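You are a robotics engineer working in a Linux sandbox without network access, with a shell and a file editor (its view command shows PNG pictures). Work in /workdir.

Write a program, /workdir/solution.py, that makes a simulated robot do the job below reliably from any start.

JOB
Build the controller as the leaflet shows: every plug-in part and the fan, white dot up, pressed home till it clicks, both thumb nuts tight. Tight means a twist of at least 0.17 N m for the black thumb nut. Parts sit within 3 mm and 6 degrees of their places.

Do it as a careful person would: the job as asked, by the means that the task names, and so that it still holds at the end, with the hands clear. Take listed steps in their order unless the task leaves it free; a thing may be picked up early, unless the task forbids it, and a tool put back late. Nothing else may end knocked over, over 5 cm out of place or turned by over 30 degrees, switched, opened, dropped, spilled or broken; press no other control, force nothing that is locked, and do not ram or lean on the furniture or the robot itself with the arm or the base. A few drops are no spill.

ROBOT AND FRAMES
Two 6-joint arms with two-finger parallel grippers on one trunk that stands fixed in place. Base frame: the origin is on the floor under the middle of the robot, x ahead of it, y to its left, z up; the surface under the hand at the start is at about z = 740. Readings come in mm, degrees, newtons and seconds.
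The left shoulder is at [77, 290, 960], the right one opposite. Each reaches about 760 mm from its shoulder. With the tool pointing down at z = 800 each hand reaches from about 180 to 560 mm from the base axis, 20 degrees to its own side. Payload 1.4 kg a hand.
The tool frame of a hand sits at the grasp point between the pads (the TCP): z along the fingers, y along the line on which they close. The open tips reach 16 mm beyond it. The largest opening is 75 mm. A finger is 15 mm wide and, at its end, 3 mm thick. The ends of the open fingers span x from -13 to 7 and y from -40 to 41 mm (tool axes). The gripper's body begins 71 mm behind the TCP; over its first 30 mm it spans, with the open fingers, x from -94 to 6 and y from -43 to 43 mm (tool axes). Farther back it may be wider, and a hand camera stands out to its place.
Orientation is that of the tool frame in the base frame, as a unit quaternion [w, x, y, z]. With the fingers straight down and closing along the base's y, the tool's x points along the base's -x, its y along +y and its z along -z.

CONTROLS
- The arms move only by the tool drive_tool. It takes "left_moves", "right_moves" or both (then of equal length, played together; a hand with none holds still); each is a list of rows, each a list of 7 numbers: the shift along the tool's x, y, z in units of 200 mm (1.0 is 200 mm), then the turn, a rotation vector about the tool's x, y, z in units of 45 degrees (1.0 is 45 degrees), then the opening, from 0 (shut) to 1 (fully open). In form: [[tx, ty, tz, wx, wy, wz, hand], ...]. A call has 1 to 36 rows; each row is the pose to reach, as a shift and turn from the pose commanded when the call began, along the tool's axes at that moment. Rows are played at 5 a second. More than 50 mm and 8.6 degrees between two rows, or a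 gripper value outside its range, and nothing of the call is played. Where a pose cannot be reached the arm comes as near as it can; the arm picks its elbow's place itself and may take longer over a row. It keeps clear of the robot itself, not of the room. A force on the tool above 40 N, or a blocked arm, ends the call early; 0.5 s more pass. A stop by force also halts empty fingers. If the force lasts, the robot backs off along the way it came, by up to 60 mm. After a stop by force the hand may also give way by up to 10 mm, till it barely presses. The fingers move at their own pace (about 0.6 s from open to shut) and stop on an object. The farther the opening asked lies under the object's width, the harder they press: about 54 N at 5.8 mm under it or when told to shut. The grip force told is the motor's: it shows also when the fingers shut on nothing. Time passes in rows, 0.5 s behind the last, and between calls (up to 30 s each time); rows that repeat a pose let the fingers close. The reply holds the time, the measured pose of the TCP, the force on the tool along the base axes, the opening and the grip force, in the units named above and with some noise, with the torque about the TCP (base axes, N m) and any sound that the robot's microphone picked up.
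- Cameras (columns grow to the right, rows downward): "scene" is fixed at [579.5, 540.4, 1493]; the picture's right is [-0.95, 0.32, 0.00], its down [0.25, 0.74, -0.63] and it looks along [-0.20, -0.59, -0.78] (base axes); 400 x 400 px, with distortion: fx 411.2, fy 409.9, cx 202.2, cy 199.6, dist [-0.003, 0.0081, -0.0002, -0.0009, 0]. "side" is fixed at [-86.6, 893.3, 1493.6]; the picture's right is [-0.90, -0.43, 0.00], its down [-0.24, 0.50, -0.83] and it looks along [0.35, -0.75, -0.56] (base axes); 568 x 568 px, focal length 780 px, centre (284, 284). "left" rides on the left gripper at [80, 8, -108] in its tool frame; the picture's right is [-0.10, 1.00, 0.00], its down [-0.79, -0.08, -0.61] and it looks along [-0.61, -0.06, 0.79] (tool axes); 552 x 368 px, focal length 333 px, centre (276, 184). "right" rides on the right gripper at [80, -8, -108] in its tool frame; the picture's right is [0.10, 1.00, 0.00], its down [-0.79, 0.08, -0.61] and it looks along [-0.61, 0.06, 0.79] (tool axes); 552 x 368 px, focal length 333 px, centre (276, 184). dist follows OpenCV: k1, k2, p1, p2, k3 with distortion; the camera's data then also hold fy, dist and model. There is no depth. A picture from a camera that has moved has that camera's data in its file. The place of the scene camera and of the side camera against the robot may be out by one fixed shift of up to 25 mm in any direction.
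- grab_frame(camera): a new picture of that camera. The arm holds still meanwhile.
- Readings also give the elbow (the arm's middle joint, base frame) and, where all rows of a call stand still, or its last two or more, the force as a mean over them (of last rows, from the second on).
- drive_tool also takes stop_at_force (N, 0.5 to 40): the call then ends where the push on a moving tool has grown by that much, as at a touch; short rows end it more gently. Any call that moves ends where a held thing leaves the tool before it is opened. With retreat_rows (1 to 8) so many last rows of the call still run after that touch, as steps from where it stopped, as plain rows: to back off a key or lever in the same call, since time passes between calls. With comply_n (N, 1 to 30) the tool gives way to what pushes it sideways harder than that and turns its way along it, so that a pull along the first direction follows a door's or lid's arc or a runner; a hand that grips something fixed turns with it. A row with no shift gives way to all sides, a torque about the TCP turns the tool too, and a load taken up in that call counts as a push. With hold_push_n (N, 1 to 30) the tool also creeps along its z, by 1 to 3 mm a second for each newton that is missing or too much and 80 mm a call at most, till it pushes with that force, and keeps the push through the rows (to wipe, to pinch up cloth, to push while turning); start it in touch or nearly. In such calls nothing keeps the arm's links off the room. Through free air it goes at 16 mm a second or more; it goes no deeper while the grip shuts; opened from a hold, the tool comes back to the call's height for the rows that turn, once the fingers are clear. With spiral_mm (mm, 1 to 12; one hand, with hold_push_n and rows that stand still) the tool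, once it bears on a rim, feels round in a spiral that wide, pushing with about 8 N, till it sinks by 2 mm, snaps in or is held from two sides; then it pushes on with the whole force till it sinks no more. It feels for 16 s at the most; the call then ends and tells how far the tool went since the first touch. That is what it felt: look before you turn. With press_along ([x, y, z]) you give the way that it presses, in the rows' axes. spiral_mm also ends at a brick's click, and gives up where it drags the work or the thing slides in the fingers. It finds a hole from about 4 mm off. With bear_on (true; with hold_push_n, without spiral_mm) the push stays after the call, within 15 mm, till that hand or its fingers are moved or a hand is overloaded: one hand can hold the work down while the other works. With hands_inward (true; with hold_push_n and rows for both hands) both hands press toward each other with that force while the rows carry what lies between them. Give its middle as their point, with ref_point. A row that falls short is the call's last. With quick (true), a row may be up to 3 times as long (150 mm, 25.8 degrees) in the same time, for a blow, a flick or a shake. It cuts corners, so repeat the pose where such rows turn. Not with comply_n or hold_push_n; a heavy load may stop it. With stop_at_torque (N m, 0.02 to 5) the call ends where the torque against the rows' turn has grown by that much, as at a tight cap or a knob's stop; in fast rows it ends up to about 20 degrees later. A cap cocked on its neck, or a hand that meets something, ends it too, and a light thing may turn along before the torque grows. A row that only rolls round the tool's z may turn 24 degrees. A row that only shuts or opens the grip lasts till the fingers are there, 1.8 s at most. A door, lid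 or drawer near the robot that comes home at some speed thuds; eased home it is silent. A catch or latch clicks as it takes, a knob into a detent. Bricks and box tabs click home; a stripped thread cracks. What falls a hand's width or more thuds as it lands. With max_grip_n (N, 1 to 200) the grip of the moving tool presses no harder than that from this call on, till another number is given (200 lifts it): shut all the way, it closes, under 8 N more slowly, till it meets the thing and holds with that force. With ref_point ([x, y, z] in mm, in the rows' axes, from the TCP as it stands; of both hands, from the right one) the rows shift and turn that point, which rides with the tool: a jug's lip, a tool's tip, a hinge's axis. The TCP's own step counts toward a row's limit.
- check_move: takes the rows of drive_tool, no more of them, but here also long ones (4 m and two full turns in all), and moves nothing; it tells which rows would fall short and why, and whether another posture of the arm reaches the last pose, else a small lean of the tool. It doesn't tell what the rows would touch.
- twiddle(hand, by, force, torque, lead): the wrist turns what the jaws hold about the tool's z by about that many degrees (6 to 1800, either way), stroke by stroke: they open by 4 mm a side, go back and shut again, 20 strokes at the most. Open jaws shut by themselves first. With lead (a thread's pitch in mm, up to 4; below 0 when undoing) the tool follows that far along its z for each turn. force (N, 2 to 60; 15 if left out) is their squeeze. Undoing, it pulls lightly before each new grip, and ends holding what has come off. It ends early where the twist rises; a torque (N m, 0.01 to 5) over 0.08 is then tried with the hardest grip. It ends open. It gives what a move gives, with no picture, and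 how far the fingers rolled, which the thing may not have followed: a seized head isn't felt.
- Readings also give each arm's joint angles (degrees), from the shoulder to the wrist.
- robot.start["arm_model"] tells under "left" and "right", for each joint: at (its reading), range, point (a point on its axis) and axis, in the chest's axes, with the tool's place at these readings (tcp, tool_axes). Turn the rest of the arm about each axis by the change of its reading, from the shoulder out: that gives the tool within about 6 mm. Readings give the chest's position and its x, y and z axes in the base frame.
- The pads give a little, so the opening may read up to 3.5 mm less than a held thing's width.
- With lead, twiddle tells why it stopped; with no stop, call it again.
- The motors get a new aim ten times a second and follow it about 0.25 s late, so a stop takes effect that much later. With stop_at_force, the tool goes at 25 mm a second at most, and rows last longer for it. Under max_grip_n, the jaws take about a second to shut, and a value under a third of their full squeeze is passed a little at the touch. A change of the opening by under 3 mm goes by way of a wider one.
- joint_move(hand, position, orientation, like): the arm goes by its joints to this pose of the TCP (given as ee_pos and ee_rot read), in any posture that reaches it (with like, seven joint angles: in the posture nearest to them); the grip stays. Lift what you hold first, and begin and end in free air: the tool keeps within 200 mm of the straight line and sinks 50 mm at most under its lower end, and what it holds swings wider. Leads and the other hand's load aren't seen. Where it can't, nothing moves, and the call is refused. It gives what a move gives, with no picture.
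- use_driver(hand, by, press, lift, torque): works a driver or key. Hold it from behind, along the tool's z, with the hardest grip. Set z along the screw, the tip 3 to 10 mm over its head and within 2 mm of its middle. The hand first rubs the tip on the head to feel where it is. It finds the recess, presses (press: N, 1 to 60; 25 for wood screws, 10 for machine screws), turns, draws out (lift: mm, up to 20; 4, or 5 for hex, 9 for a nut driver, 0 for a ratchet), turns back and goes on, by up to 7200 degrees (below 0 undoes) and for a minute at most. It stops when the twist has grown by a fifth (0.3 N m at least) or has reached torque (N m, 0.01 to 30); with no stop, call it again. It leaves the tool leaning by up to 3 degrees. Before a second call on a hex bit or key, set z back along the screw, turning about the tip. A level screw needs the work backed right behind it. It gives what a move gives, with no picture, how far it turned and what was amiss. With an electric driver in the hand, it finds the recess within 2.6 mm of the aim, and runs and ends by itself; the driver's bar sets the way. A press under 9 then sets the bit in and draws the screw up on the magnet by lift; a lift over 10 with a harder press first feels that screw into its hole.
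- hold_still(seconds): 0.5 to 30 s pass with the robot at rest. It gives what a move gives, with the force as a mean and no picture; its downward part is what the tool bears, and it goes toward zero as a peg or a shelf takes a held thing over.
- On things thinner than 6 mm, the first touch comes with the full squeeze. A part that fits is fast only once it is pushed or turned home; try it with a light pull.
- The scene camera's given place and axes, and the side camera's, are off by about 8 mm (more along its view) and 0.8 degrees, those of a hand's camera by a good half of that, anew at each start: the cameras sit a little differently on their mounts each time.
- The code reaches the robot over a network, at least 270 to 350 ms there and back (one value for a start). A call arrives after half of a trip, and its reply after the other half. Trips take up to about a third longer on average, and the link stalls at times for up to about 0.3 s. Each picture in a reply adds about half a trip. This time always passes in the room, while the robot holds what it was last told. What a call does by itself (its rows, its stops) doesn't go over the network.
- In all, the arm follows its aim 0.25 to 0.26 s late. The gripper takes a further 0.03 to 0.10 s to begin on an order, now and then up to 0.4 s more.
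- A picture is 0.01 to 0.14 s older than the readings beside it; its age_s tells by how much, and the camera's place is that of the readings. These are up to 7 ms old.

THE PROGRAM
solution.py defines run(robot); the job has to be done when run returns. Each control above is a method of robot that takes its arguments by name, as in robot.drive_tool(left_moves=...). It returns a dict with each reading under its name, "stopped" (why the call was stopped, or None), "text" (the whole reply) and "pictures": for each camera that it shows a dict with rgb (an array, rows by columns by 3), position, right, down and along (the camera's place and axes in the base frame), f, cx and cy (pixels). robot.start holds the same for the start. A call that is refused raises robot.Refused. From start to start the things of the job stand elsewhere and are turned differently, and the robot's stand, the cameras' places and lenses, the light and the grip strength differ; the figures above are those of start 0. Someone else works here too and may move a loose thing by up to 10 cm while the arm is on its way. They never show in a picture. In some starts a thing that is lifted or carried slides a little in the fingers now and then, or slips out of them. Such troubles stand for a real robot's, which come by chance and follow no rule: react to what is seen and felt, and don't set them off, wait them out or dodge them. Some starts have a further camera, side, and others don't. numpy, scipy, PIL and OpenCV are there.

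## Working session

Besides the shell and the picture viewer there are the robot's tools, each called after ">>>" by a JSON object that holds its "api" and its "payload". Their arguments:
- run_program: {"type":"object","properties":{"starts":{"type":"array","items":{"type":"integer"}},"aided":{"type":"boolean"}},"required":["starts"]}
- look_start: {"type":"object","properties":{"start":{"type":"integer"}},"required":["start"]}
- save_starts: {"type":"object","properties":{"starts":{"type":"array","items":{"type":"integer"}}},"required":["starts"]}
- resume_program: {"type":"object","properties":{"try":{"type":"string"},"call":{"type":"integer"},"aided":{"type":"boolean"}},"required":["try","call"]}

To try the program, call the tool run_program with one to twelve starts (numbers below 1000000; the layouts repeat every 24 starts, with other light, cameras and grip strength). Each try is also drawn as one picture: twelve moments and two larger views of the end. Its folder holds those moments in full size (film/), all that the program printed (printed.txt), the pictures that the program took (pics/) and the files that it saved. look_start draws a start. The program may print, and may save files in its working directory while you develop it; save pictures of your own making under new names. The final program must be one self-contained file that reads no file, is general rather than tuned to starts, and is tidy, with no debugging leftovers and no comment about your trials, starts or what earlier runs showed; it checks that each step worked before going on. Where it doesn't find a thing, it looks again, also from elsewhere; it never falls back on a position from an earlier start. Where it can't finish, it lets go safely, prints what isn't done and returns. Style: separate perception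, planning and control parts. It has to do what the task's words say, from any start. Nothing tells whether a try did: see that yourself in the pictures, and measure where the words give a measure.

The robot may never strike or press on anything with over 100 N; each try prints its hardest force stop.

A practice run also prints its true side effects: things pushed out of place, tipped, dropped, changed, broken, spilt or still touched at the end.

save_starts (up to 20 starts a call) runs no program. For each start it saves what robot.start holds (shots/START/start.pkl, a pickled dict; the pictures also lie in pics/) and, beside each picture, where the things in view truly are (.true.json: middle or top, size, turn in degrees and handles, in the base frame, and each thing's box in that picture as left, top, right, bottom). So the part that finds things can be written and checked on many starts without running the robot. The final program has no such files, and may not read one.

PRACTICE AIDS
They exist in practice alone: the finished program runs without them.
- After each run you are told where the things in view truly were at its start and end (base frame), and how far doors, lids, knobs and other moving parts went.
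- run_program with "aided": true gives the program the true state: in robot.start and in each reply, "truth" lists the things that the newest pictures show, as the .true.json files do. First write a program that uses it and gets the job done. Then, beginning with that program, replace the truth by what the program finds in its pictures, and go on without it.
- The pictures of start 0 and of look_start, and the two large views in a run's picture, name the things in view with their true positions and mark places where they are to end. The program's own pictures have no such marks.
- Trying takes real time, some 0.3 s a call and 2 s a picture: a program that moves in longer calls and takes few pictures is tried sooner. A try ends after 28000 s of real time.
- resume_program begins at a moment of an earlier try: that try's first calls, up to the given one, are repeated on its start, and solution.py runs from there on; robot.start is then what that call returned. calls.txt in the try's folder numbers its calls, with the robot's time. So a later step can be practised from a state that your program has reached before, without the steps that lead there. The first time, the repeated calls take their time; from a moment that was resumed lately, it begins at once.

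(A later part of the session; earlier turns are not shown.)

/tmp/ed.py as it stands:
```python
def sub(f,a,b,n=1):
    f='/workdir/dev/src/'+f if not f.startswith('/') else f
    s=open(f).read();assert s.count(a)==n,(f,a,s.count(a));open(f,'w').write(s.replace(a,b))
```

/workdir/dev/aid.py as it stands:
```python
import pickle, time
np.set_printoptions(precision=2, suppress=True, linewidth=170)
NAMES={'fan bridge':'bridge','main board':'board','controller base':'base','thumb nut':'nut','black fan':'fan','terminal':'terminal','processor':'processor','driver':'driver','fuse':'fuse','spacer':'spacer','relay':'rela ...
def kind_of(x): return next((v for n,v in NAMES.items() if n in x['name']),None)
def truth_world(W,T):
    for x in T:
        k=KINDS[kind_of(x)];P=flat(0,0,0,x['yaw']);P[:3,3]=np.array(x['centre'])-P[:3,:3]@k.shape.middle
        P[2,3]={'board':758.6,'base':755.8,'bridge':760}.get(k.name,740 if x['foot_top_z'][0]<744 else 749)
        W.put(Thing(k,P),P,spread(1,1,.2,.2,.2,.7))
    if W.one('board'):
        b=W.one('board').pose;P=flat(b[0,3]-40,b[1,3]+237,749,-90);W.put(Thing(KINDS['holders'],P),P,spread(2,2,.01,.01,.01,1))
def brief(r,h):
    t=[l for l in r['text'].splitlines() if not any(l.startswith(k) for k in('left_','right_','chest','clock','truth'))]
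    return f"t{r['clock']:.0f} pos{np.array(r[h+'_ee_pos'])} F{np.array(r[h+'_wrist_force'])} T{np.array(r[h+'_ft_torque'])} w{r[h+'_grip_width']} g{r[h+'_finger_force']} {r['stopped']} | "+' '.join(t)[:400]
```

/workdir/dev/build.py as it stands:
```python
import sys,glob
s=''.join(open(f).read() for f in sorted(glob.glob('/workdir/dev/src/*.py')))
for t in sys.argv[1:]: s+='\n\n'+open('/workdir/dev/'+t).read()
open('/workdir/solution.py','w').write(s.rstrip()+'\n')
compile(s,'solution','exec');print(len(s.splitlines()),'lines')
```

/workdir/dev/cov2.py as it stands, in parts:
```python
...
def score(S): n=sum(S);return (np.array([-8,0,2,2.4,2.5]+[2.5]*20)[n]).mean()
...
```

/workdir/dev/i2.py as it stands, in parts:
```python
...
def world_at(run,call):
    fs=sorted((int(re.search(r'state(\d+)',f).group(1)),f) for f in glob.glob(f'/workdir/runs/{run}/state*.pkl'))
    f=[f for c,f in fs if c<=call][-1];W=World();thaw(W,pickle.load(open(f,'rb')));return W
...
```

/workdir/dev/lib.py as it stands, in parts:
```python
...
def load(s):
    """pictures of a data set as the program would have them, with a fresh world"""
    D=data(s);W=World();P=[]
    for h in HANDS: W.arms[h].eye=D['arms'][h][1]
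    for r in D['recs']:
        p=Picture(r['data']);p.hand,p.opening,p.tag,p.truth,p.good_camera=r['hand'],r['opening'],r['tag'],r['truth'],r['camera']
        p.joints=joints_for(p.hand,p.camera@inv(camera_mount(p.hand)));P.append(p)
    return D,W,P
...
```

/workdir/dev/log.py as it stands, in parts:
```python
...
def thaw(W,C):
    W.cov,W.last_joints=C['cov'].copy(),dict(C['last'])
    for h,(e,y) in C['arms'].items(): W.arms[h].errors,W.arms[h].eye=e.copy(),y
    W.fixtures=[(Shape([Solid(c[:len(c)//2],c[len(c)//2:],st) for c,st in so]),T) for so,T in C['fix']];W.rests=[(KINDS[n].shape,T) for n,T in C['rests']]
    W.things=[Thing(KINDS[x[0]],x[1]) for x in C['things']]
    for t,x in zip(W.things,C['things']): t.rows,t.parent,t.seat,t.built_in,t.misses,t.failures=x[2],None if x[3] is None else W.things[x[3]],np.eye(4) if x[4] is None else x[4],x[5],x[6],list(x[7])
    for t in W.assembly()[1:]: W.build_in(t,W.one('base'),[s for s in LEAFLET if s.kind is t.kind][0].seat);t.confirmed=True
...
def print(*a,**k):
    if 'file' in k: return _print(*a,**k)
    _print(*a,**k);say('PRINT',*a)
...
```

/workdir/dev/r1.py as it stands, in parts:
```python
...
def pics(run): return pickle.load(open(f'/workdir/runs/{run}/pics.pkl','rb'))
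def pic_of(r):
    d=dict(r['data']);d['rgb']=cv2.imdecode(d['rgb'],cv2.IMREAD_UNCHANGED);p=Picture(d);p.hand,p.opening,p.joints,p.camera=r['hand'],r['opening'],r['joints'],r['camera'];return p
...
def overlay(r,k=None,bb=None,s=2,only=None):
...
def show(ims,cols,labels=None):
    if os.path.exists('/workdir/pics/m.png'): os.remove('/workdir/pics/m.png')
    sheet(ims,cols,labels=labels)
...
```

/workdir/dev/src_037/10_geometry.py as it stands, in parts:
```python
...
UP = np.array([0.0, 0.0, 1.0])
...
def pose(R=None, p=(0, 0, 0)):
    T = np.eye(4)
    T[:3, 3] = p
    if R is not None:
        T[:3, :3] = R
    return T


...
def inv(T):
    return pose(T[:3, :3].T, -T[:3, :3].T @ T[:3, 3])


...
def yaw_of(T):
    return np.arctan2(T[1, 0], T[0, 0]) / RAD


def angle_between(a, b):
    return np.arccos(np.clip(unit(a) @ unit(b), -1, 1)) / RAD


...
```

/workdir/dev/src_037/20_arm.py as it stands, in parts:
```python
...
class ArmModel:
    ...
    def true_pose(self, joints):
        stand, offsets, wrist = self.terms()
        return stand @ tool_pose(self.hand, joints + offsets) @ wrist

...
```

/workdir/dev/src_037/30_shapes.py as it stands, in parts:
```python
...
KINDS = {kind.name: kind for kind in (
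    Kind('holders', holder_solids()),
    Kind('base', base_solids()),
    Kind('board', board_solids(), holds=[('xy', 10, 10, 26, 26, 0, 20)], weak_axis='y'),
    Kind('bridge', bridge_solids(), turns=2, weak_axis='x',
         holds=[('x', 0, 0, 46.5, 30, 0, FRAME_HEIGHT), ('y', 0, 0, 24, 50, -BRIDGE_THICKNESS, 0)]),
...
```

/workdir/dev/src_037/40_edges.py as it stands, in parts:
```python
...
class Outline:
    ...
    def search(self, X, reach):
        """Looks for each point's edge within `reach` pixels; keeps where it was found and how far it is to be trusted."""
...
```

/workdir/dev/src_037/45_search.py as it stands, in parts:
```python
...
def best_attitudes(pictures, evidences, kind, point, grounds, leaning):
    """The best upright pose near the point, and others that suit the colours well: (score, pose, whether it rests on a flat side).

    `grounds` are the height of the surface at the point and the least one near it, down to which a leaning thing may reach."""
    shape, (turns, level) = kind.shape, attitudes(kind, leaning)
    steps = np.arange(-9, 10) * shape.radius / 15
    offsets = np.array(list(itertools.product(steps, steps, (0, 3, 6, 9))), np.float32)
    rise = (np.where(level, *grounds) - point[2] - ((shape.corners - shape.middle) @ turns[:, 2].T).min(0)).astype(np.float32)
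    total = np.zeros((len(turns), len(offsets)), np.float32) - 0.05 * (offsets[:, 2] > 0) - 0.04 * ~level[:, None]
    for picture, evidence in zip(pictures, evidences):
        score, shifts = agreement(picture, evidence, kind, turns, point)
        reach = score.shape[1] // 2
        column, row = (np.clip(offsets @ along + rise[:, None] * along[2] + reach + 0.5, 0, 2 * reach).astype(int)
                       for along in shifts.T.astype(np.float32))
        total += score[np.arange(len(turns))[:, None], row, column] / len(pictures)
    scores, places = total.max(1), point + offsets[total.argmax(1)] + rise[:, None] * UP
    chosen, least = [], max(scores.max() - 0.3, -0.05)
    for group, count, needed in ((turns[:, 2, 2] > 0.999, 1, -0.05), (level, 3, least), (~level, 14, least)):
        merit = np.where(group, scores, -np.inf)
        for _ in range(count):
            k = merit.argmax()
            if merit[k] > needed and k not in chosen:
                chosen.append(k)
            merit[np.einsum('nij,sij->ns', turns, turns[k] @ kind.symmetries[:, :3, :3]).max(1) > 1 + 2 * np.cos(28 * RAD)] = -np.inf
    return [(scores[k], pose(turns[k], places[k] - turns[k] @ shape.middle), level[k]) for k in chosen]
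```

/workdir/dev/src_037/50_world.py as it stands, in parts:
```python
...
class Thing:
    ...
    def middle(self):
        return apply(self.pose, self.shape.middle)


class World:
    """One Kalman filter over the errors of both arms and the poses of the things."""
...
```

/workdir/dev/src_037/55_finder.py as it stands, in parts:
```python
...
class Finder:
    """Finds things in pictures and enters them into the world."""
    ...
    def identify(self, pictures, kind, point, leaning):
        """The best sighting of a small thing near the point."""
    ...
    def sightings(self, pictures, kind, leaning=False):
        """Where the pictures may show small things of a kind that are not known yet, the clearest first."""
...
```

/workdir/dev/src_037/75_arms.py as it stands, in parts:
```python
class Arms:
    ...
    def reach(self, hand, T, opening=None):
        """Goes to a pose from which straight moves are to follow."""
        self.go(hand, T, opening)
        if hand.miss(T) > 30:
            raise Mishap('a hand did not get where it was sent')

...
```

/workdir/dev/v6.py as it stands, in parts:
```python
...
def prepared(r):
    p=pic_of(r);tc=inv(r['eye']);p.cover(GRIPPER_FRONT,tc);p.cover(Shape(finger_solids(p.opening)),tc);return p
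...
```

View /workdir/pics/m.png

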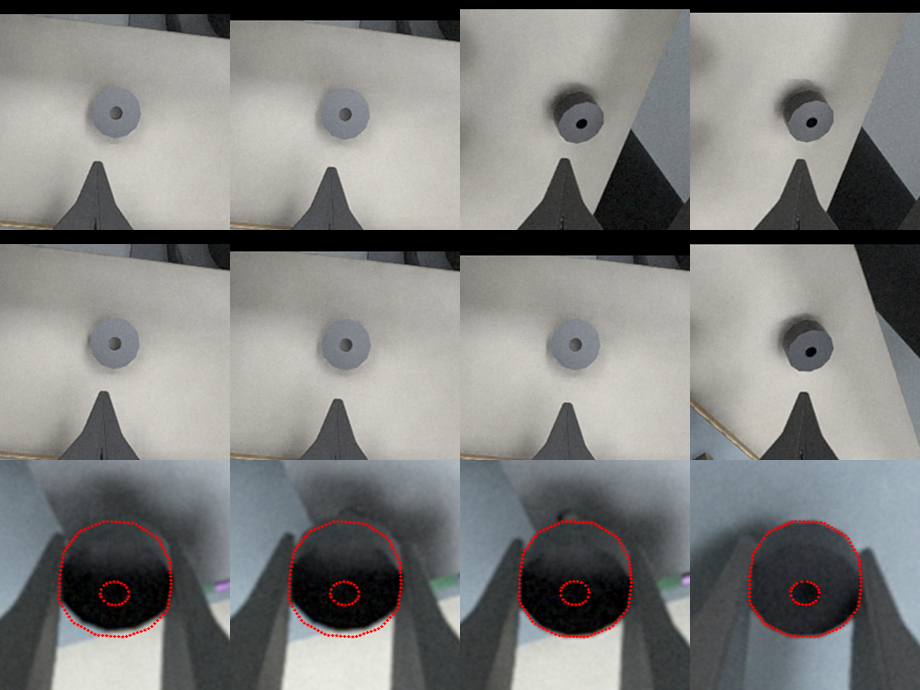

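```bash
cd /workdir/dev; cat > i7.py <<'E'
from v7 import *
import multiprocessing as mp
def glare():
    P=pics('037_start138');k=KINDS['nut']
    for ks in ((114,115),(129,130),(151,152),(171,172),(108,109)):
        W=world_at('037_start138',P[ks[1]]);s=Finder(W).identify([prepared(P[i]) for i in ks],k,np.array([215,-275 if ks[0]>108 else -216,747.]),True)
        print(ks,s.middle.round(1),'%.2f tilt %.0f'%(s.merit,angle_between(s.pose[:3,2],UP)))
def tour(run):
    P=pics(run);C=pickle.load(open(sorted(glob.glob(f'/workdir/runs/{run}/state*.pkl'),key=lambda s:int(re.search(r'state(\d+)',s)[1]))[0],'rb'))
    W=World();thaw(W,C);known=list(W.things);W.things=[t for t in known if t.kind.large];ps=[]
    for r in P[:12]:
        p=prepared(r);p.camera=W.arms[r['hand']].true_pose(r['joints'])@r['eye'];ps.append(p)
    F=Finder(W);out=[]
    for name in ('fan','nut','processor','driver','fuse','relay','terminal'):
        for s in F.sightings(ps,KINDS[name]):
            true=[t for t in known if t.kind.name==name and np.linalg.norm(t.middle-s.middle)<15]
            out.append((run,name,bool(true),s.merit,s.middle.round()))
        W.things+=[t for t in known if t.kind.name==name]
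    return out
if __name__=='__main__':
    glare();t=time.time()
    with mp.Pool(2) as p: R=sum(p.map(tour,[r.split('/')[-1] for r in sorted(glob.glob('/workdir/runs/03[47]_start*'))]),[])
    print('true clear',sum(t and m>=1 for _,_,t,m,_ in R),'true unclear',[(r[-3:],n,round(m,2)) for r,n,t,m,_ in R if t and m<1])
    print('false',[(r[-3:],n,round(m,2)) for r,n,t,m,_ in R if not t and m>0.6],sum(not t and m>.3 for _,_,t,m,_ in R),'time',time.time()-t)
E
timeout 280 python3 i7.py
python3 - <<'E'
from ed import sub
sub('45_search.py','''    total = np.zeros((len(turns), len(offsets)), np.float32) - 0.05 * (offsets[:, 2] > 0) - 0.04 * ~level[:, None]
''','''    total = (-0.05 * (offsets[:, 2] > 0) - 0.0002 * np.linalg.norm(offsets, axis=1) - 0.04 * ~level[:, None]).astype(np.float32)
''')
sub('45_search.py','''total += score[np.arange(len(turns))[:, None], row, column] / len(pictures)''','''total += np.maximum(score, 0)[np.arange(len(turns))[:, None], row, column] / len(pictures)''')
sub('45_search.py','''max(scores.max() - 0.3, -0.05)
    for group, count, needed in ((turns[:, 2, 2] > 0.999, 1, -0.05),''','''max(scores.max() - 0.3, 0)
    for group, count, needed in ((turns[:, 2, 2] > 0.999, 1, -1),''')
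sub('45_search.py','''    `grounds` are the height of the surface at the point and the least one near it, down to which a leaning thing may reach."""''','''    `grounds` are the height of the surface at the point and the least one near it, down to which a leaning thing may reach.
    No picture counts against a pose, for glare may have bleached the thing in it."""''')
E
timeout 280 python3 i7.py
```

```text
(114, 115) [ 215. -275.  747.] 0.00 tilt 0
(129, 130) [ 215. -275.  747.] 0.00 tilt 0
(151, 152) [ 215. -275.  747.] 0.00 tilt 0
(171, 172) [ 213.3 -275.6  747.5] 0.71 tilt 0
(108, 109) [ 215. -216.  747.] 0.00 tilt 0
true clear 254 true unclear [('112', 'processor', np.float64(0.93)), ('114', 'fuse', np.float64(0.61)), ('115', 'processor', 0), ('138', 'fuse', np.float64(0.72)), ('139', 'processor', np.float64(0.65)), ('140', 'driver', np.float64(0.82)), ('141', 'processor', np.float64(0.99)), ('141', 'terminal', np.float64(0.98)), ('143', 'processor', np.float64(0.6))]
false [('108', 'fan', np.float64(0.7)), ('108', 'nut', np.float64(0.76)), ('110', 'fan', np.float64(0.84)), ('110', 'nut', np.float64(0.75)), ('111', 'nut', np.float64(0.63)), ('112', 'fan', np.float64(0.71)), ('113', 'nut', np.float64(0.74)), ('114', 'nut', np.float64(0.89)), ('117', 'nut', np.float64(0.76)), ('118', 'fan', np.float64(0.64)), ('118', 'nut', np.float64(0.84)), ('119', 'nut', np.float64(0.61)), ('119', 'processor', np.float64(0.69)), ('133', 'nut', np.float64(0.69)), ('134', 'nut', np.float64(0.64)), ('135', 'nut', np.float64(0.63)), ('136', 'fan', np.float64(0.79)), ('136', 'nut', np.float64(0.72)), ('137', 'nut', np.float64(0.62)), ('138', 'nut', np.float64(0.66)), ('141', 'nut', np.float64(0.72))] 43 time 74.77999520301819
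(114, 115) [ 213.5 -275.5  748.1] 1.31 tilt 0
(129, 130) [ 213.3 -275.8  747.6] 1.33 tilt 0
(151, 152) [ 213.6 -275.   747.2] 0.60 tilt 0
(171, 172) [ 213.3 -275.7  747.7] 1.70 tilt 0
(108, 109) [ 215. -216.  747.] 0.01 tilt 0
true clear 257 true unclear [('112', 'processor', np.float32(0.92)), ('115', 'processor', np.float64(0.59)), ('139', 'processor', np.float64(0.65)), ('140', 'driver', np.float64(0.82)), ('141', 'processor', np.float32(0.97)), ('141', 'terminal', np.float64(0.98))]
false [('108', 'nut', np.float64(0.76)), ('110', 'fan', np.float64(0.84)), ('110', 'nut', np.float64(0.75)), ('111', 'fan', np.float64(0.68)), ('111', 'nut', np.float64(0.65)), ('111', 'nut', np.float64(0.63)), ('112', 'fan', np.float64(0.71)), ('113', 'nut', np.float64(0.68)), ('113', 'nut', np.float64(0.64)), ('114', 'nut', np.float64(0.89)), ('117', 'nut', np.float64(0.69)), ('118', 'fan', np.float64(0.64)), ('118', 'nut', np.float64(0.84)), ('119', 'processor', np.float64(1.04)), ('133', 'nut', np.float64(0.69)), ('134', 'nut', np.float64(0.64)), ('135', 'fan', np.float32(0.63)), ('135', 'nut', np.float64(0.63)), ('136', 'fan', np.float64(0.79)), ('136', 'nut', np.float64(0.72)), ('138', 'fan', np.float64(0.6)), ('138', 'nut', np.float64(0.66)), ('141', 'nut', np.float64(0.74)), ('143', 'nut', np.float64(0.74))] 77 time 77.97729301452637
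```

```bash
cd /workdir/dev; timeout 100 python3 - <<'E'
from i7 import *
print([(n,round(float(m),2),p) for r,n,t,m,p in tour('034_start119') if n=='processor'])
E
grep -m4 "processor" ../runs/034_start119/log.txt | cut -c1-120; timeout 300 python3 v7.py | grep -v 26_75
```

```text
[('processor', 1.04, array([385., 168., 750.]))]
   identify processor [386. 167. 749.] -> [386. 167. 749.] merit 0.00 tilt 0
   identify processor [310. 185. 747.] -> [311. 186. 749.] merit 1.52 tilt 1
  enter processor [311. 186. 749.] m1.52 
== processor c74 t153 cpu24
   weak  22_51 21 terminal m0.93 tilt 1/0 dy0 dz-1
   weak  22_51 24 terminal m0.60 tilt 0/0 dy2 dz-0
   weak  22_51 75 terminal m0.85 tilt 0/0 dy1 dz-0
   weak  22_51 107 terminal m0.98 tilt 1/0 dy1 dz-1
   weak  22_51 131 terminal m1.00 tilt 1/0 dy1 dz-1
   weak  22_57 53 relay m0.82 tilt 0/0 dy2 dz0
   weak  22_57 69 relay m0.94 tilt 1/0 dy3 dz0
   weak  22_57 81 relay m0.92 tilt 0/0 dy3 dz1
   WRONG 22_58 69 terminal m1.42 tilt 91/90 dy0 dz5
   weak  22_59 22 processor m0.83 tilt 1/0 dy1 dz-1
   weak  24_68 62 terminal m0.88 tilt 1/0 dy0 dz-1
   WRONG 26_74 13 processor m1.41 tilt 14/20 dy8 dz-5
   weak  26_80 88 driver m0.83 tilt 99/100 dy0 dz0
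   weak  26_80 95 driver m0.82 tilt 99/100 dy0 dz0
   WRONG 29_88 17 processor m1.08 tilt 1/0 dy2 dz5
   weak  29_90 113 nut m0.60 tilt 0/0 dy0 dz0
   miss  29_91 13 processor m0.95 tilt 35/24 dy5 dz2
   miss  29_91 82 processor m0.89 tilt 28/24 dy14 dz-5
   miss  29_91 111 processor m0.94 tilt 23/24 dy15 dz3
   miss  29_91 140 processor m0.99 tilt 22/24 dy12 dz2
good 145 weak 13 miss 4 wrong 15 time 0.69
```

```bash
cd /workdir/runs; sed -n 296,350p 037_start142/log.txt | cut -c1-170; echo =====; sed -n 50,105p 037_start139/log.txt | cut -c1-190 | grep -v "look#[0-9]* c[0-9]* [lr] *$"
```

```text
   left at [-0.1  0.1  0.2  0.2  0.  -0. ] True 
== fan c627 t1356 cpu85
   look#100 c629 r boa80 bas86 
   look#101 c631 r  
   identify fan [ 326. -297.  750.] -> [ 326. -298.  754.] merit 1.75 tilt 14
  enter fan [ 326. -298.  754.] m1.75 
  pick c631 right final=False w39.6 at[ 322. -299.  767.] lean4 q[  1.  24. 131.  26.  89. -16.] grasp[-0.6  0.  23.3] open8 risk0.8 to[ 490. -320.  749.] tilt0
   look#102 c633 r fan89 bas86 
   close w38.9
   shut w38.9 off [ 0.4 -0.1 -0.6] 
PRINT Trying again: a thing has slipped out of the fingers.
   look#103 c644 r  
   look#104 c646 r bas70 boa71 
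   identify fan [ 492. -319.  759.] -> [ 475. -311.  759.] merit 1.93 tilt 1
  enter fan [ 475. -311.  759.] m1.93 
== fan c646 t1397 cpu90
   look#105 c648 r  
   look#106 c650 r bas70 boa60 
   identify fan [ 475. -311.  759.] -> [ 475. -311.  759.] merit 1.84 tilt 1
  enter fan [ 475. -311.  759.] m1.84 
  pick c650 right final=True w39.6 at[ 472. -311.  776.] lean10 q[ -3.  43.  94.  38.  87. -13.] grasp[-3.   0.  26.7] open8 risk0.7
   look#107 c652 r fan93 
   close w38.9
   shut w38.9 off [0.3 0.1 0.1] 
   look#108 c663 r *fan79 bri72 boa78 bas0 hol94 
   look#109 c667 r *fan76 bri69 boa76 bas0 hol95 
    push25 c670 [ 0.7 -0.8  4.2] y0.4 F[ 1 -1  6] Tz0.01 w38.9  [-0.4, -0.1, 0.5]
   look#110 c677 r *fan76 bri71 boa74 bas0 hol95 
    push25 c679 [-0.7 -0.1  1.4] y-0.2 F[-2 -1 10] Tz0.01 w38.9  [1.9, 1.6, -2.2]
   look#111 c684 r *fan74 boa69 bri70 bas0 hol96 
    push25 c687 [ 0.4 -1.6  1.8] y-0.3 F[0 0 7] Tz-0.01 w38.9  [0.2, 0.7, -0.1]
   look#112 c693 r *fan71 bri71 boa60 bas0 hol94 
   look#113 c695 r *fan69 bri62 bas0 boa72 hol95 
    push25 c698 [-1.5  2.8  2.9] y0.3 F[ 2 -1  7] Tz-0.01 w38.9  [0.7, -1.4, -1.1]
   look#114 c705 r *fan72 bri58 boa78 bas0 hol96 
    push25 c708 [2.8 0.3 4.9] y0.3 F[1 5 8] Tz0.07 w38.9  [-0.1, -0.2, 1.0]
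PRINT Trying again: the fan did not click home.
   look#115 c714 r *fan77 
    push4 c717 [198.2  41.3 -66.8] y11.0 F[ 0 -1  6] Tz-0.01 w38.9  
== fan c720 t1576 cpu95
   look#116 c722 r  
   look#117 c724 r bas76 boa58 
   identify fan [ 475. -311.  758.] -> [ 475. -309.  758.] merit 1.93 tilt 1
  enter fan [ 476. -309.  759.] m1.93 
  pick c724 right final=True w39.6 at[ 474. -310.  775.] lean5 q[ -2.  48.  85.  47.  88. -12.] grasp[-1.5  0.  26. ] open8 risk0.7
   look#118 c726 r fan93 
   close w38.9
   shut w38.9 off [-0.1  0.1 -0.5] 
   look#119 c737 r *fan75 bas98 bri54 boa86 hol95 
   look#120 c739 r *fan75 bas99 bri61 boa90 hol96 
    push25 c742 [ 0.3 -0.8  3.5] y0.5 F[ 2  2 10] Tz-0.08 w38.9  [-0.3, -0.2, 0.1]
   look#121 c749 r *fan74 bas99 boa88 bri62 hol97 
    push25 c752 [-2.2  0.3 -0.7] y0.1 F[5 2 8] Tz-0.08 w38.9  5 (right hand): it sank and bears again, or is held from two sides [1.2, 2.4, -5.1] heard: snap
   look#122 c756 r bri70 boa78 bas99 fan84 hol94 
   left at [-0.5 -0.4  0.9 -0.1 -0.2  0. ] True 
=====
    push4 c72 [-0.3 -0.9  1.1] y0.1 F[-4  0  2] Tz-0.18 w25.5  
    push5 c73 [-0.1 -1.1  0.5] y0.2 F[-4 -2  4] Tz-0.14 w25.5  
   look#18 c77 r bas64 boa91 hol85 pro67 
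   left at [-0.2  0.6  0.7 -0.2 -0.   0.2] True 
== processor c77 t181 cpu27
   look#20 c82 l hol83 
   identify processor [668. 241. 757.] -> [660. 242. 758.] merit 1.06 tilt 34
  enter processor [660. 242. 758.] m1.06 
  pick c82 left final=False w17.6 at[653. 247. 780.] lean28 q[ 0. 72. 38. 42. 81. 21.] grasp[-16.5   0.   25.4] open14 risk7.4 to[440. 290. 740.] tilt0
   look#21 c84 l pro63 
   close w10.9
PRINT Trying again: the fingers missed the processor.
== processor c91 t211 cpu35
   look#23 c95 l hol82 
   identify processor [660. 242. 757.] -> [666. 245. 759.] merit 1.12 tilt 37
  enter processor [666. 244. 758.] m1.12 
  pick c95 left final=False w17.6 at[661. 251. 774.] lean34 q[-3. 71. 45. 32. 71. 30.] grasp[-9.7  0.  24.3] open8 risk4.4 to[440. 290. 740.] tilt0
   look#24 c97 l pro72 
   close w16.8
   shut w16.8 off [ 0.7  0.5 -0.2] 
   look#25 c108 l *pro54/10 bas73 boa84 hol90 bri0 ter82 spa77 fus92 dri86 ter20 dri93 rel90 fan0 dri83 nut92 
    push4 c111 [-271.1  -55.   -27.8] y30.4 F[-2  2  4] Tz-0.06 w16.8  
== processor c114 t247 cpu39
   look#26 c116 l hol90 spa90 ter85 
   look#27 c118 l hol93 ter92 ter78 fus65 dri79 rel91 
   identify processor [439. 288. 750.] -> [442. 288. 749.] merit 1.43 tilt 38
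  enter processor [442. 288. 749.] m1.43 
  pick c118 left final=False w17.6 at[447. 301. 766.] lean43 q[-20.  58.  84.  66.  54. 112.] grasp[-5.9  0.  30.4] open12 risk7.4 to[440. 290. 740.] tilt0
   look#28 c120 l pro65 fus64 dri81 
   close w0.0
PRINT Trying again: the fingers missed the processor.
== processor c130 t280 cpu44
   look#29 c132 l hol90 spa90 ter85 
   look#30 c134 l hol93 ter90 ter79 fus68 dri77 rel91 
   identify processor [442. 288. 750.] -> [440. 285. 749.] merit 1.33 tilt 37
  enter processor [440. 285. 749.] m1.33 
  pick c134 left final=False w17.6 at[442. 303. 764.] lean53 q[-17.  61.  76.  65.  37. -66.] grasp[-12.9   0.   28.4] open8 risk5.1 to[440. 290. 740.] tilt0
   look#31 c136 l bas73 boa86 pro67 hol80 bri54 spa91 spa96 fus84 dri93 rel94 fan0 dri87 nut89 
   close w16.8
   shut w16.8 off [ 2.  -1.1  1.6] 
   look#32 c144 l *pro57 hol91 bas83 boa85 bri0 ter75 spa82 fus88 dri80 ter31 rel90 dri85 dri85 fan0 nut90 
    push4 c147 [-273.   -53.   -30.7] y30.6 F[-1  0  5] Tz-0.02 w16.8  
== processor c150 t316 cpu49
   look#33 c152 l hol90 spa92 ter85 
   look#34 c154 l hol92 ter93 ter79 fus64 dri75 rel91 
   identify processor [441. 290. 747.] -> [442. 290. 749.] merit 1.54 tilt 0
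  enter processor [442. 290. 749.] m1.54 
  pick c154 left final=True w17.6 at[440. 293. 769.] lean20 q[ -2.  35. 110.  25.  70. -62.] grasp[-3.3  0.  28.7] open8 risk1.4
   look#35 c156 l hol90 pro71 bas84 ter82 spa93 fus70 dri82 ter66 rel88 dri84 nut91 
   close w16.8
   shut w16.8 off [ 0.3  0.3 -0.4] 
   look#36 c169 l *pro62 bas69 boa75/11 nut90 
    push25 c172 [-0.3 -0.9 -2. ] y-0.1 F[ 2 -1  6] Tz0.0 w16.8  5 (left hand): it sank and bears again, or is held from two sides [-0.3, -0.8, -5.5] heard: snap
   look#37 c176 l bas74 boa88 pro69 spa93 bri70 nut84 
```

```bash
cd /workdir/runs; python3 - <<'E'
import glob,re
for f in sorted(glob.glob('03[047]_*/log.txt')):
    out=[];on=False;cur=[]
    for l in open(f):
        if l.startswith('=='):
            if cur: out.append(cur)
            cur=[];on=l.startswith('== nut')
        m=re.match(r'\s+push4 c\d+ \[\s*(\S+)\s+(\S+)\s+(\S+?)\s*\]',l)
        if on and m and abs(float(m[1]))<20: cur.append(float(m[3]))
    if any(len(c)>2 for c in out): print(f[:12],' | '.join(' '.join(f'{h:.1f}' for h in c[:14])+(f' ..{len(c)}' if len(c)>14 else '') for c in out))
E
sed -n 356,366p 037_start133/log.txt | cut -c1-150
```

```text
030_start101 13.6 7.0 | 12.8 12.6 12.4 6.8
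030_start102 6.4 | 12.1 12.4 5.2
030_start103 6.4 | 17.7 17.1 17.6 16.8 17.8 16.8 16.8 17.0 15.9 16.8 18.9 22.6 | 16.0 16.0 15.8 16.4 15.9 16.0 16.6 15.9 16.7 16.1 16.1 16.2 16.6 16.6 ..24 | 16.7 16.5 16.6 16.4 16.4 16.5 16.6 16.9 16.3 19.7 | 27.8 29.1 27.6 -73.3 | 16.5 16.0 15.5 15.6 15.8 15.4 15.7 15.4 15.7 15.9 16.1 15.9 15.9 15.6 ..25 | 17.1 17.2 16.4 16.5 16.3 16.7 16.0 16.3 16.5 16.1 16.1 16.6 16.2 16.9 ..25 | 17.2 16.1 16.4 16.3 16.3 16.4 15.7 16.1 15.8 16.0 15.9 15.8 15.7 16.1 ..24 | 16.7 16.3 15.9 15.9 15.8 15.7 15.8 15.6 15.8 15.7 15.9 16.7 15.9 15.6 ..24 | 16.6 16.0 16.0 16.5 15.9 16.4 15.9 16.1 15.8 15.8 16.2 15.8 15.9 16.4 ..24 | 16.8 16.2 16.7 16.4 16.6 16.7 16.0 16.5 16.2 15.8 16.8 16.4 16.3 16.0 ..24 | 16.3 16.8 16.3 16.4 16.7 16.3 16.7 16.1 16.8 16.8 16.6 16.8 15.9 16.6 ..24 | 17.5 16.7 16.9 16.7 16.7 17.1 16.6 16.7 16.6 16.5 16.9 16.5 16.9 17.0 ..24
030_start104 13.2 13.1 12.1 12.6 5.6 | 11.8 12.2 11.8 11.6 5.4
030_start107 11.6 5.5 | 16.0 15.9 17.6 17.4 19.6 18.8 19.4 18.3 18.2 16.8 16.4 16.8 16.7 16.5 ..22 | 16.3 17.3 16.8 16.7 16.9 16.8 15.7 16.0 17.8 19.6 18.9 16.8 16.4 16.4 ..20 | 14.8 15.6 14.6 14.9 15.0 14.4 14.8 14.4 14.0 15.0 14.3 15.2 15.2 14.5 ..24 | 15.9 15.7 15.4 15.5 15.5 15.3 15.6 15.6 15.5 19.1 | 11.7 11.2 12.3 9.3 9.6 9.7 9.5 10.0 11.9 11.9 12.2 9.8 10.1 12.3 ..41 | 11.4 11.2 11.7 11.5 17.9 19.4 | 13.3 13.6 13.6 13.0 13.6 13.3 13.1 13.5 13.2 13.6 13.2 13.2 14.1 12.7 ..24 | 12.5 12.9 12.5 12.6 12.9 12.6 12.9 12.8 12.8 12.9 12.5 12.5 13.0 12.5 ..25 | 12.3 12.8 12.2 12.2 12.6 12.4 12.4 12.6 12.1 12.4 11.9 12.1 13.0 12.3 ..29 | 12.3 12.4 12.4 12.4 12.1 12.1 12.2 11.9 13.1 12.5 11.9 12.3 12.7 13.0 ..29
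030_start96/ 11.8 11.8 11.4 11.4 5.1 | 5.2
034_start111 12.6 12.8 6.0 | 6.4
034_start113 7.2 | 12.0 11.8 11.5 11.7 5.5
034_start118 6.2 | 12.2 12.2 11.6 12.0 5.2
037_start133 6.3 | 11.4 11.8 12.1 11.4 10.9 10.6 10.8 11.2 11.4 11.6 10.4 10.4 10.9 10.4 ..48 | 6.0
037_start134 13.3 6.1 | 12.6 12.1 12.3 5.2
037_start140 7.0 | 12.0 11.6 11.4 11.6 11.1 11.5 4.7
037_start141 12.5 12.3 11.7 12.2 6.1 | 12.5 12.4 12.4 6.2
037_start142 6.5 | 12.7 12.4 6.7
037_start143 6.7 | -75.3 | 11.5 11.8 11.4 11.0 12.2 10.6 10.5 5.0
   look#127 c759 r bas66 
   identify nut [ 465. -363.  755.] -> [ 466. -363.  758.] merit 1.65 tilt 0
  enter nut [ 466. -362.  756.] m1.65 
  pick c759 right final=True w23.7 at[ 466. -362.  769.] lean0 q[-14.  45.  92.  44.  90.  74.] grasp[-0.   0.  19.8] open8 risk1.1
   look#128 c761 r nut84 
   close w23.6
   shut w23.6 off [ 0.5  0.  -0.1] 
   look#129 c772 r *nut43 bri59 boa80 bas89 hol96 
    push4 c775 [ 0.1 -1.   6. ]  F[-1 -2  3] Tz0.03 w23.6  
    turn28 [-0.6 -2.5  5.7] F[1 2 4] Tz0.06 w23.4  
    turn28 [ 0.7 -1.7  4.3] F[1 1 2] Tz0.01 w23.0  
```

```bash
cd /workdir/dev; cat > i8.py <<'E'
from v7 import *
k=KINDS['nut'];ims=[];P=pics('037_start133')
for i in (84,86,94,100,110,118,119,124,125,129,130):
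    r=P[i];p=pic_of(r);L=[T for n,T,h,b in r['things'] if h]
    if not L: continue
    T=L[0];tool=r['camera']@inv(r['eye']);B=[T for n,T,h,b in r['things'] if n=='bridge'][0];B2=[T for n,T,h,b in r['things'] if n=='base'][0];B3=[T for n,T,h,b in r['things'] if n=='board'][0]
    print(i,'grip',(inv(tool)@T)[:3,3].round(1),'tilt %.1f'%angle_between(T[:3,2],UP),'bridge',B[:3,3].round(1),round(yaw_of(B),1),'base',B2[:3,3].round(1),round(yaw_of(B2),1),'board',B3[:3,3].round(1),round(yaw_of(B3),1),r['joints'].round())
show([overlay(P[i],s=1,only=('bridge','base','load')) for i in (86,118,129,130)],2)
E
timeout 200 python3 i8.py
```

```text
84 grip [-0.2 -0.  19.1] tilt 0.6 bridge [374.3 -74.9 814.7] 89.4 base [368.3 -74.6 756. ] -90.7 board [367.8 -74.2 766.8] -90.5 [  51.   41.   79.   61.   90. -106.]
86 grip [-0.2 -0.  19.1] tilt 0.4 bridge [374.5 -74.5 814.7] 89.1 base [368.3 -74.6 756. ] -90.7 board [367.9 -74.1 766.8] -90.5 [  51.   41.   79.   61.   89. -106.]
94 grip [ 0.9  0.1 19.6] tilt 0.5 bridge [375.2 -74.4 814.7] 89.2 base [368.3 -74.5 756. ] -90.7 board [368.8 -74.3 766.8] -90.2 [  51.   40.   79.   60.   89. -106.]
100 grip [ 0.9  0.1 19.6] tilt 0.5 bridge [375.1 -74.3 814.7] 89.2 base [368.3 -74.5 756. ] -90.7 board [368.9 -74.3 766.8] -90.1 [  52.   41.   78.   60.   90. -106.]
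110 grip [ 0.9  0.1 19.5] tilt 0.7 bridge [375.1 -74.2 814.7] 89.2 base [368.3 -74.5 756. ] -90.6 board [369.  -74.3 766.8] -90.0 [  51.   41.   77.   61.   89. -105.]
118 grip [ 0.9  0.1 19.5] tilt 0.8 bridge [375.1 -74.2 814.7] 89.2 base [368.3 -74.5 756.1] -90.6 board [369.  -74.2 766.9] -90.0 [  51.   40.   79.   60.   89. -105.]
119 grip [ 0.8  0.1 19.5] tilt 0.8 bridge [375.1 -74.2 814.7] 89.2 base [368.3 -74.5 756.1] -90.6 board [369.  -74.2 766.9] -90.0 [  51.   42.   76.   62.   89. -105.]
124 grip [ 0.9  0.1 19.5] tilt 0.7 bridge [375.1 -74.2 814.8] 89.2 base [368.3 -74.4 756.1] -90.6 board [368.9 -74.1 766.9] -90.1 [  52.   42.   76.   62.   89. -104.]
125 grip [ 1.   0.  19.3] tilt 0.2 bridge [375.1 -74.2 814.8] 89.2 base [368.3 -74.4 756.1] -90.6 board [368.9 -74.1 766.9] -90.1 [ -2.  45.  86.  50.  90. -64.]
129 grip [ 0.6  0.  19.7] tilt 0.5 bridge [375.1 -74.2 814.7] 89.2 base [368.3 -74.5 756. ] -90.6 board [368.9 -74.1 766.9] -90.1 [  51.   41.   78.   61.   89. -107.]
```

View /workdir/pics/m.png

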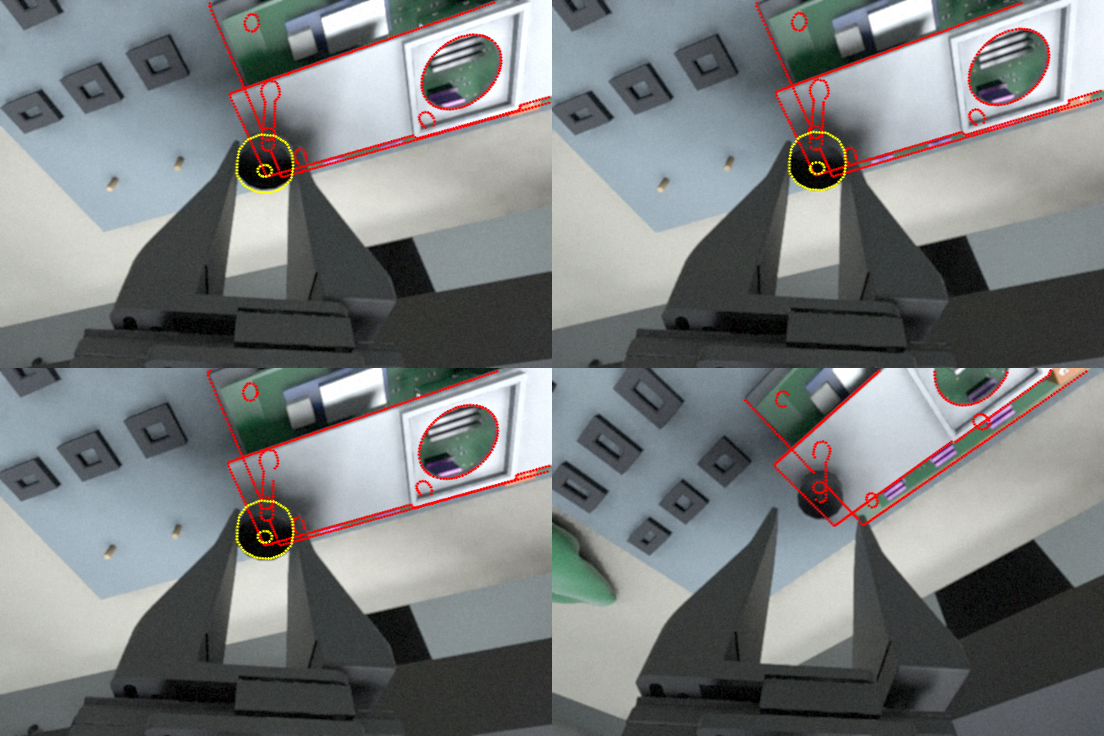

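```bash
cd /workdir/dev; awk 'length>150' src/*.py | wc -l; rm -rf src_038; cp -r src src_038; python3 build.py aid.py log.py
```

```text
0
2575 lines
```

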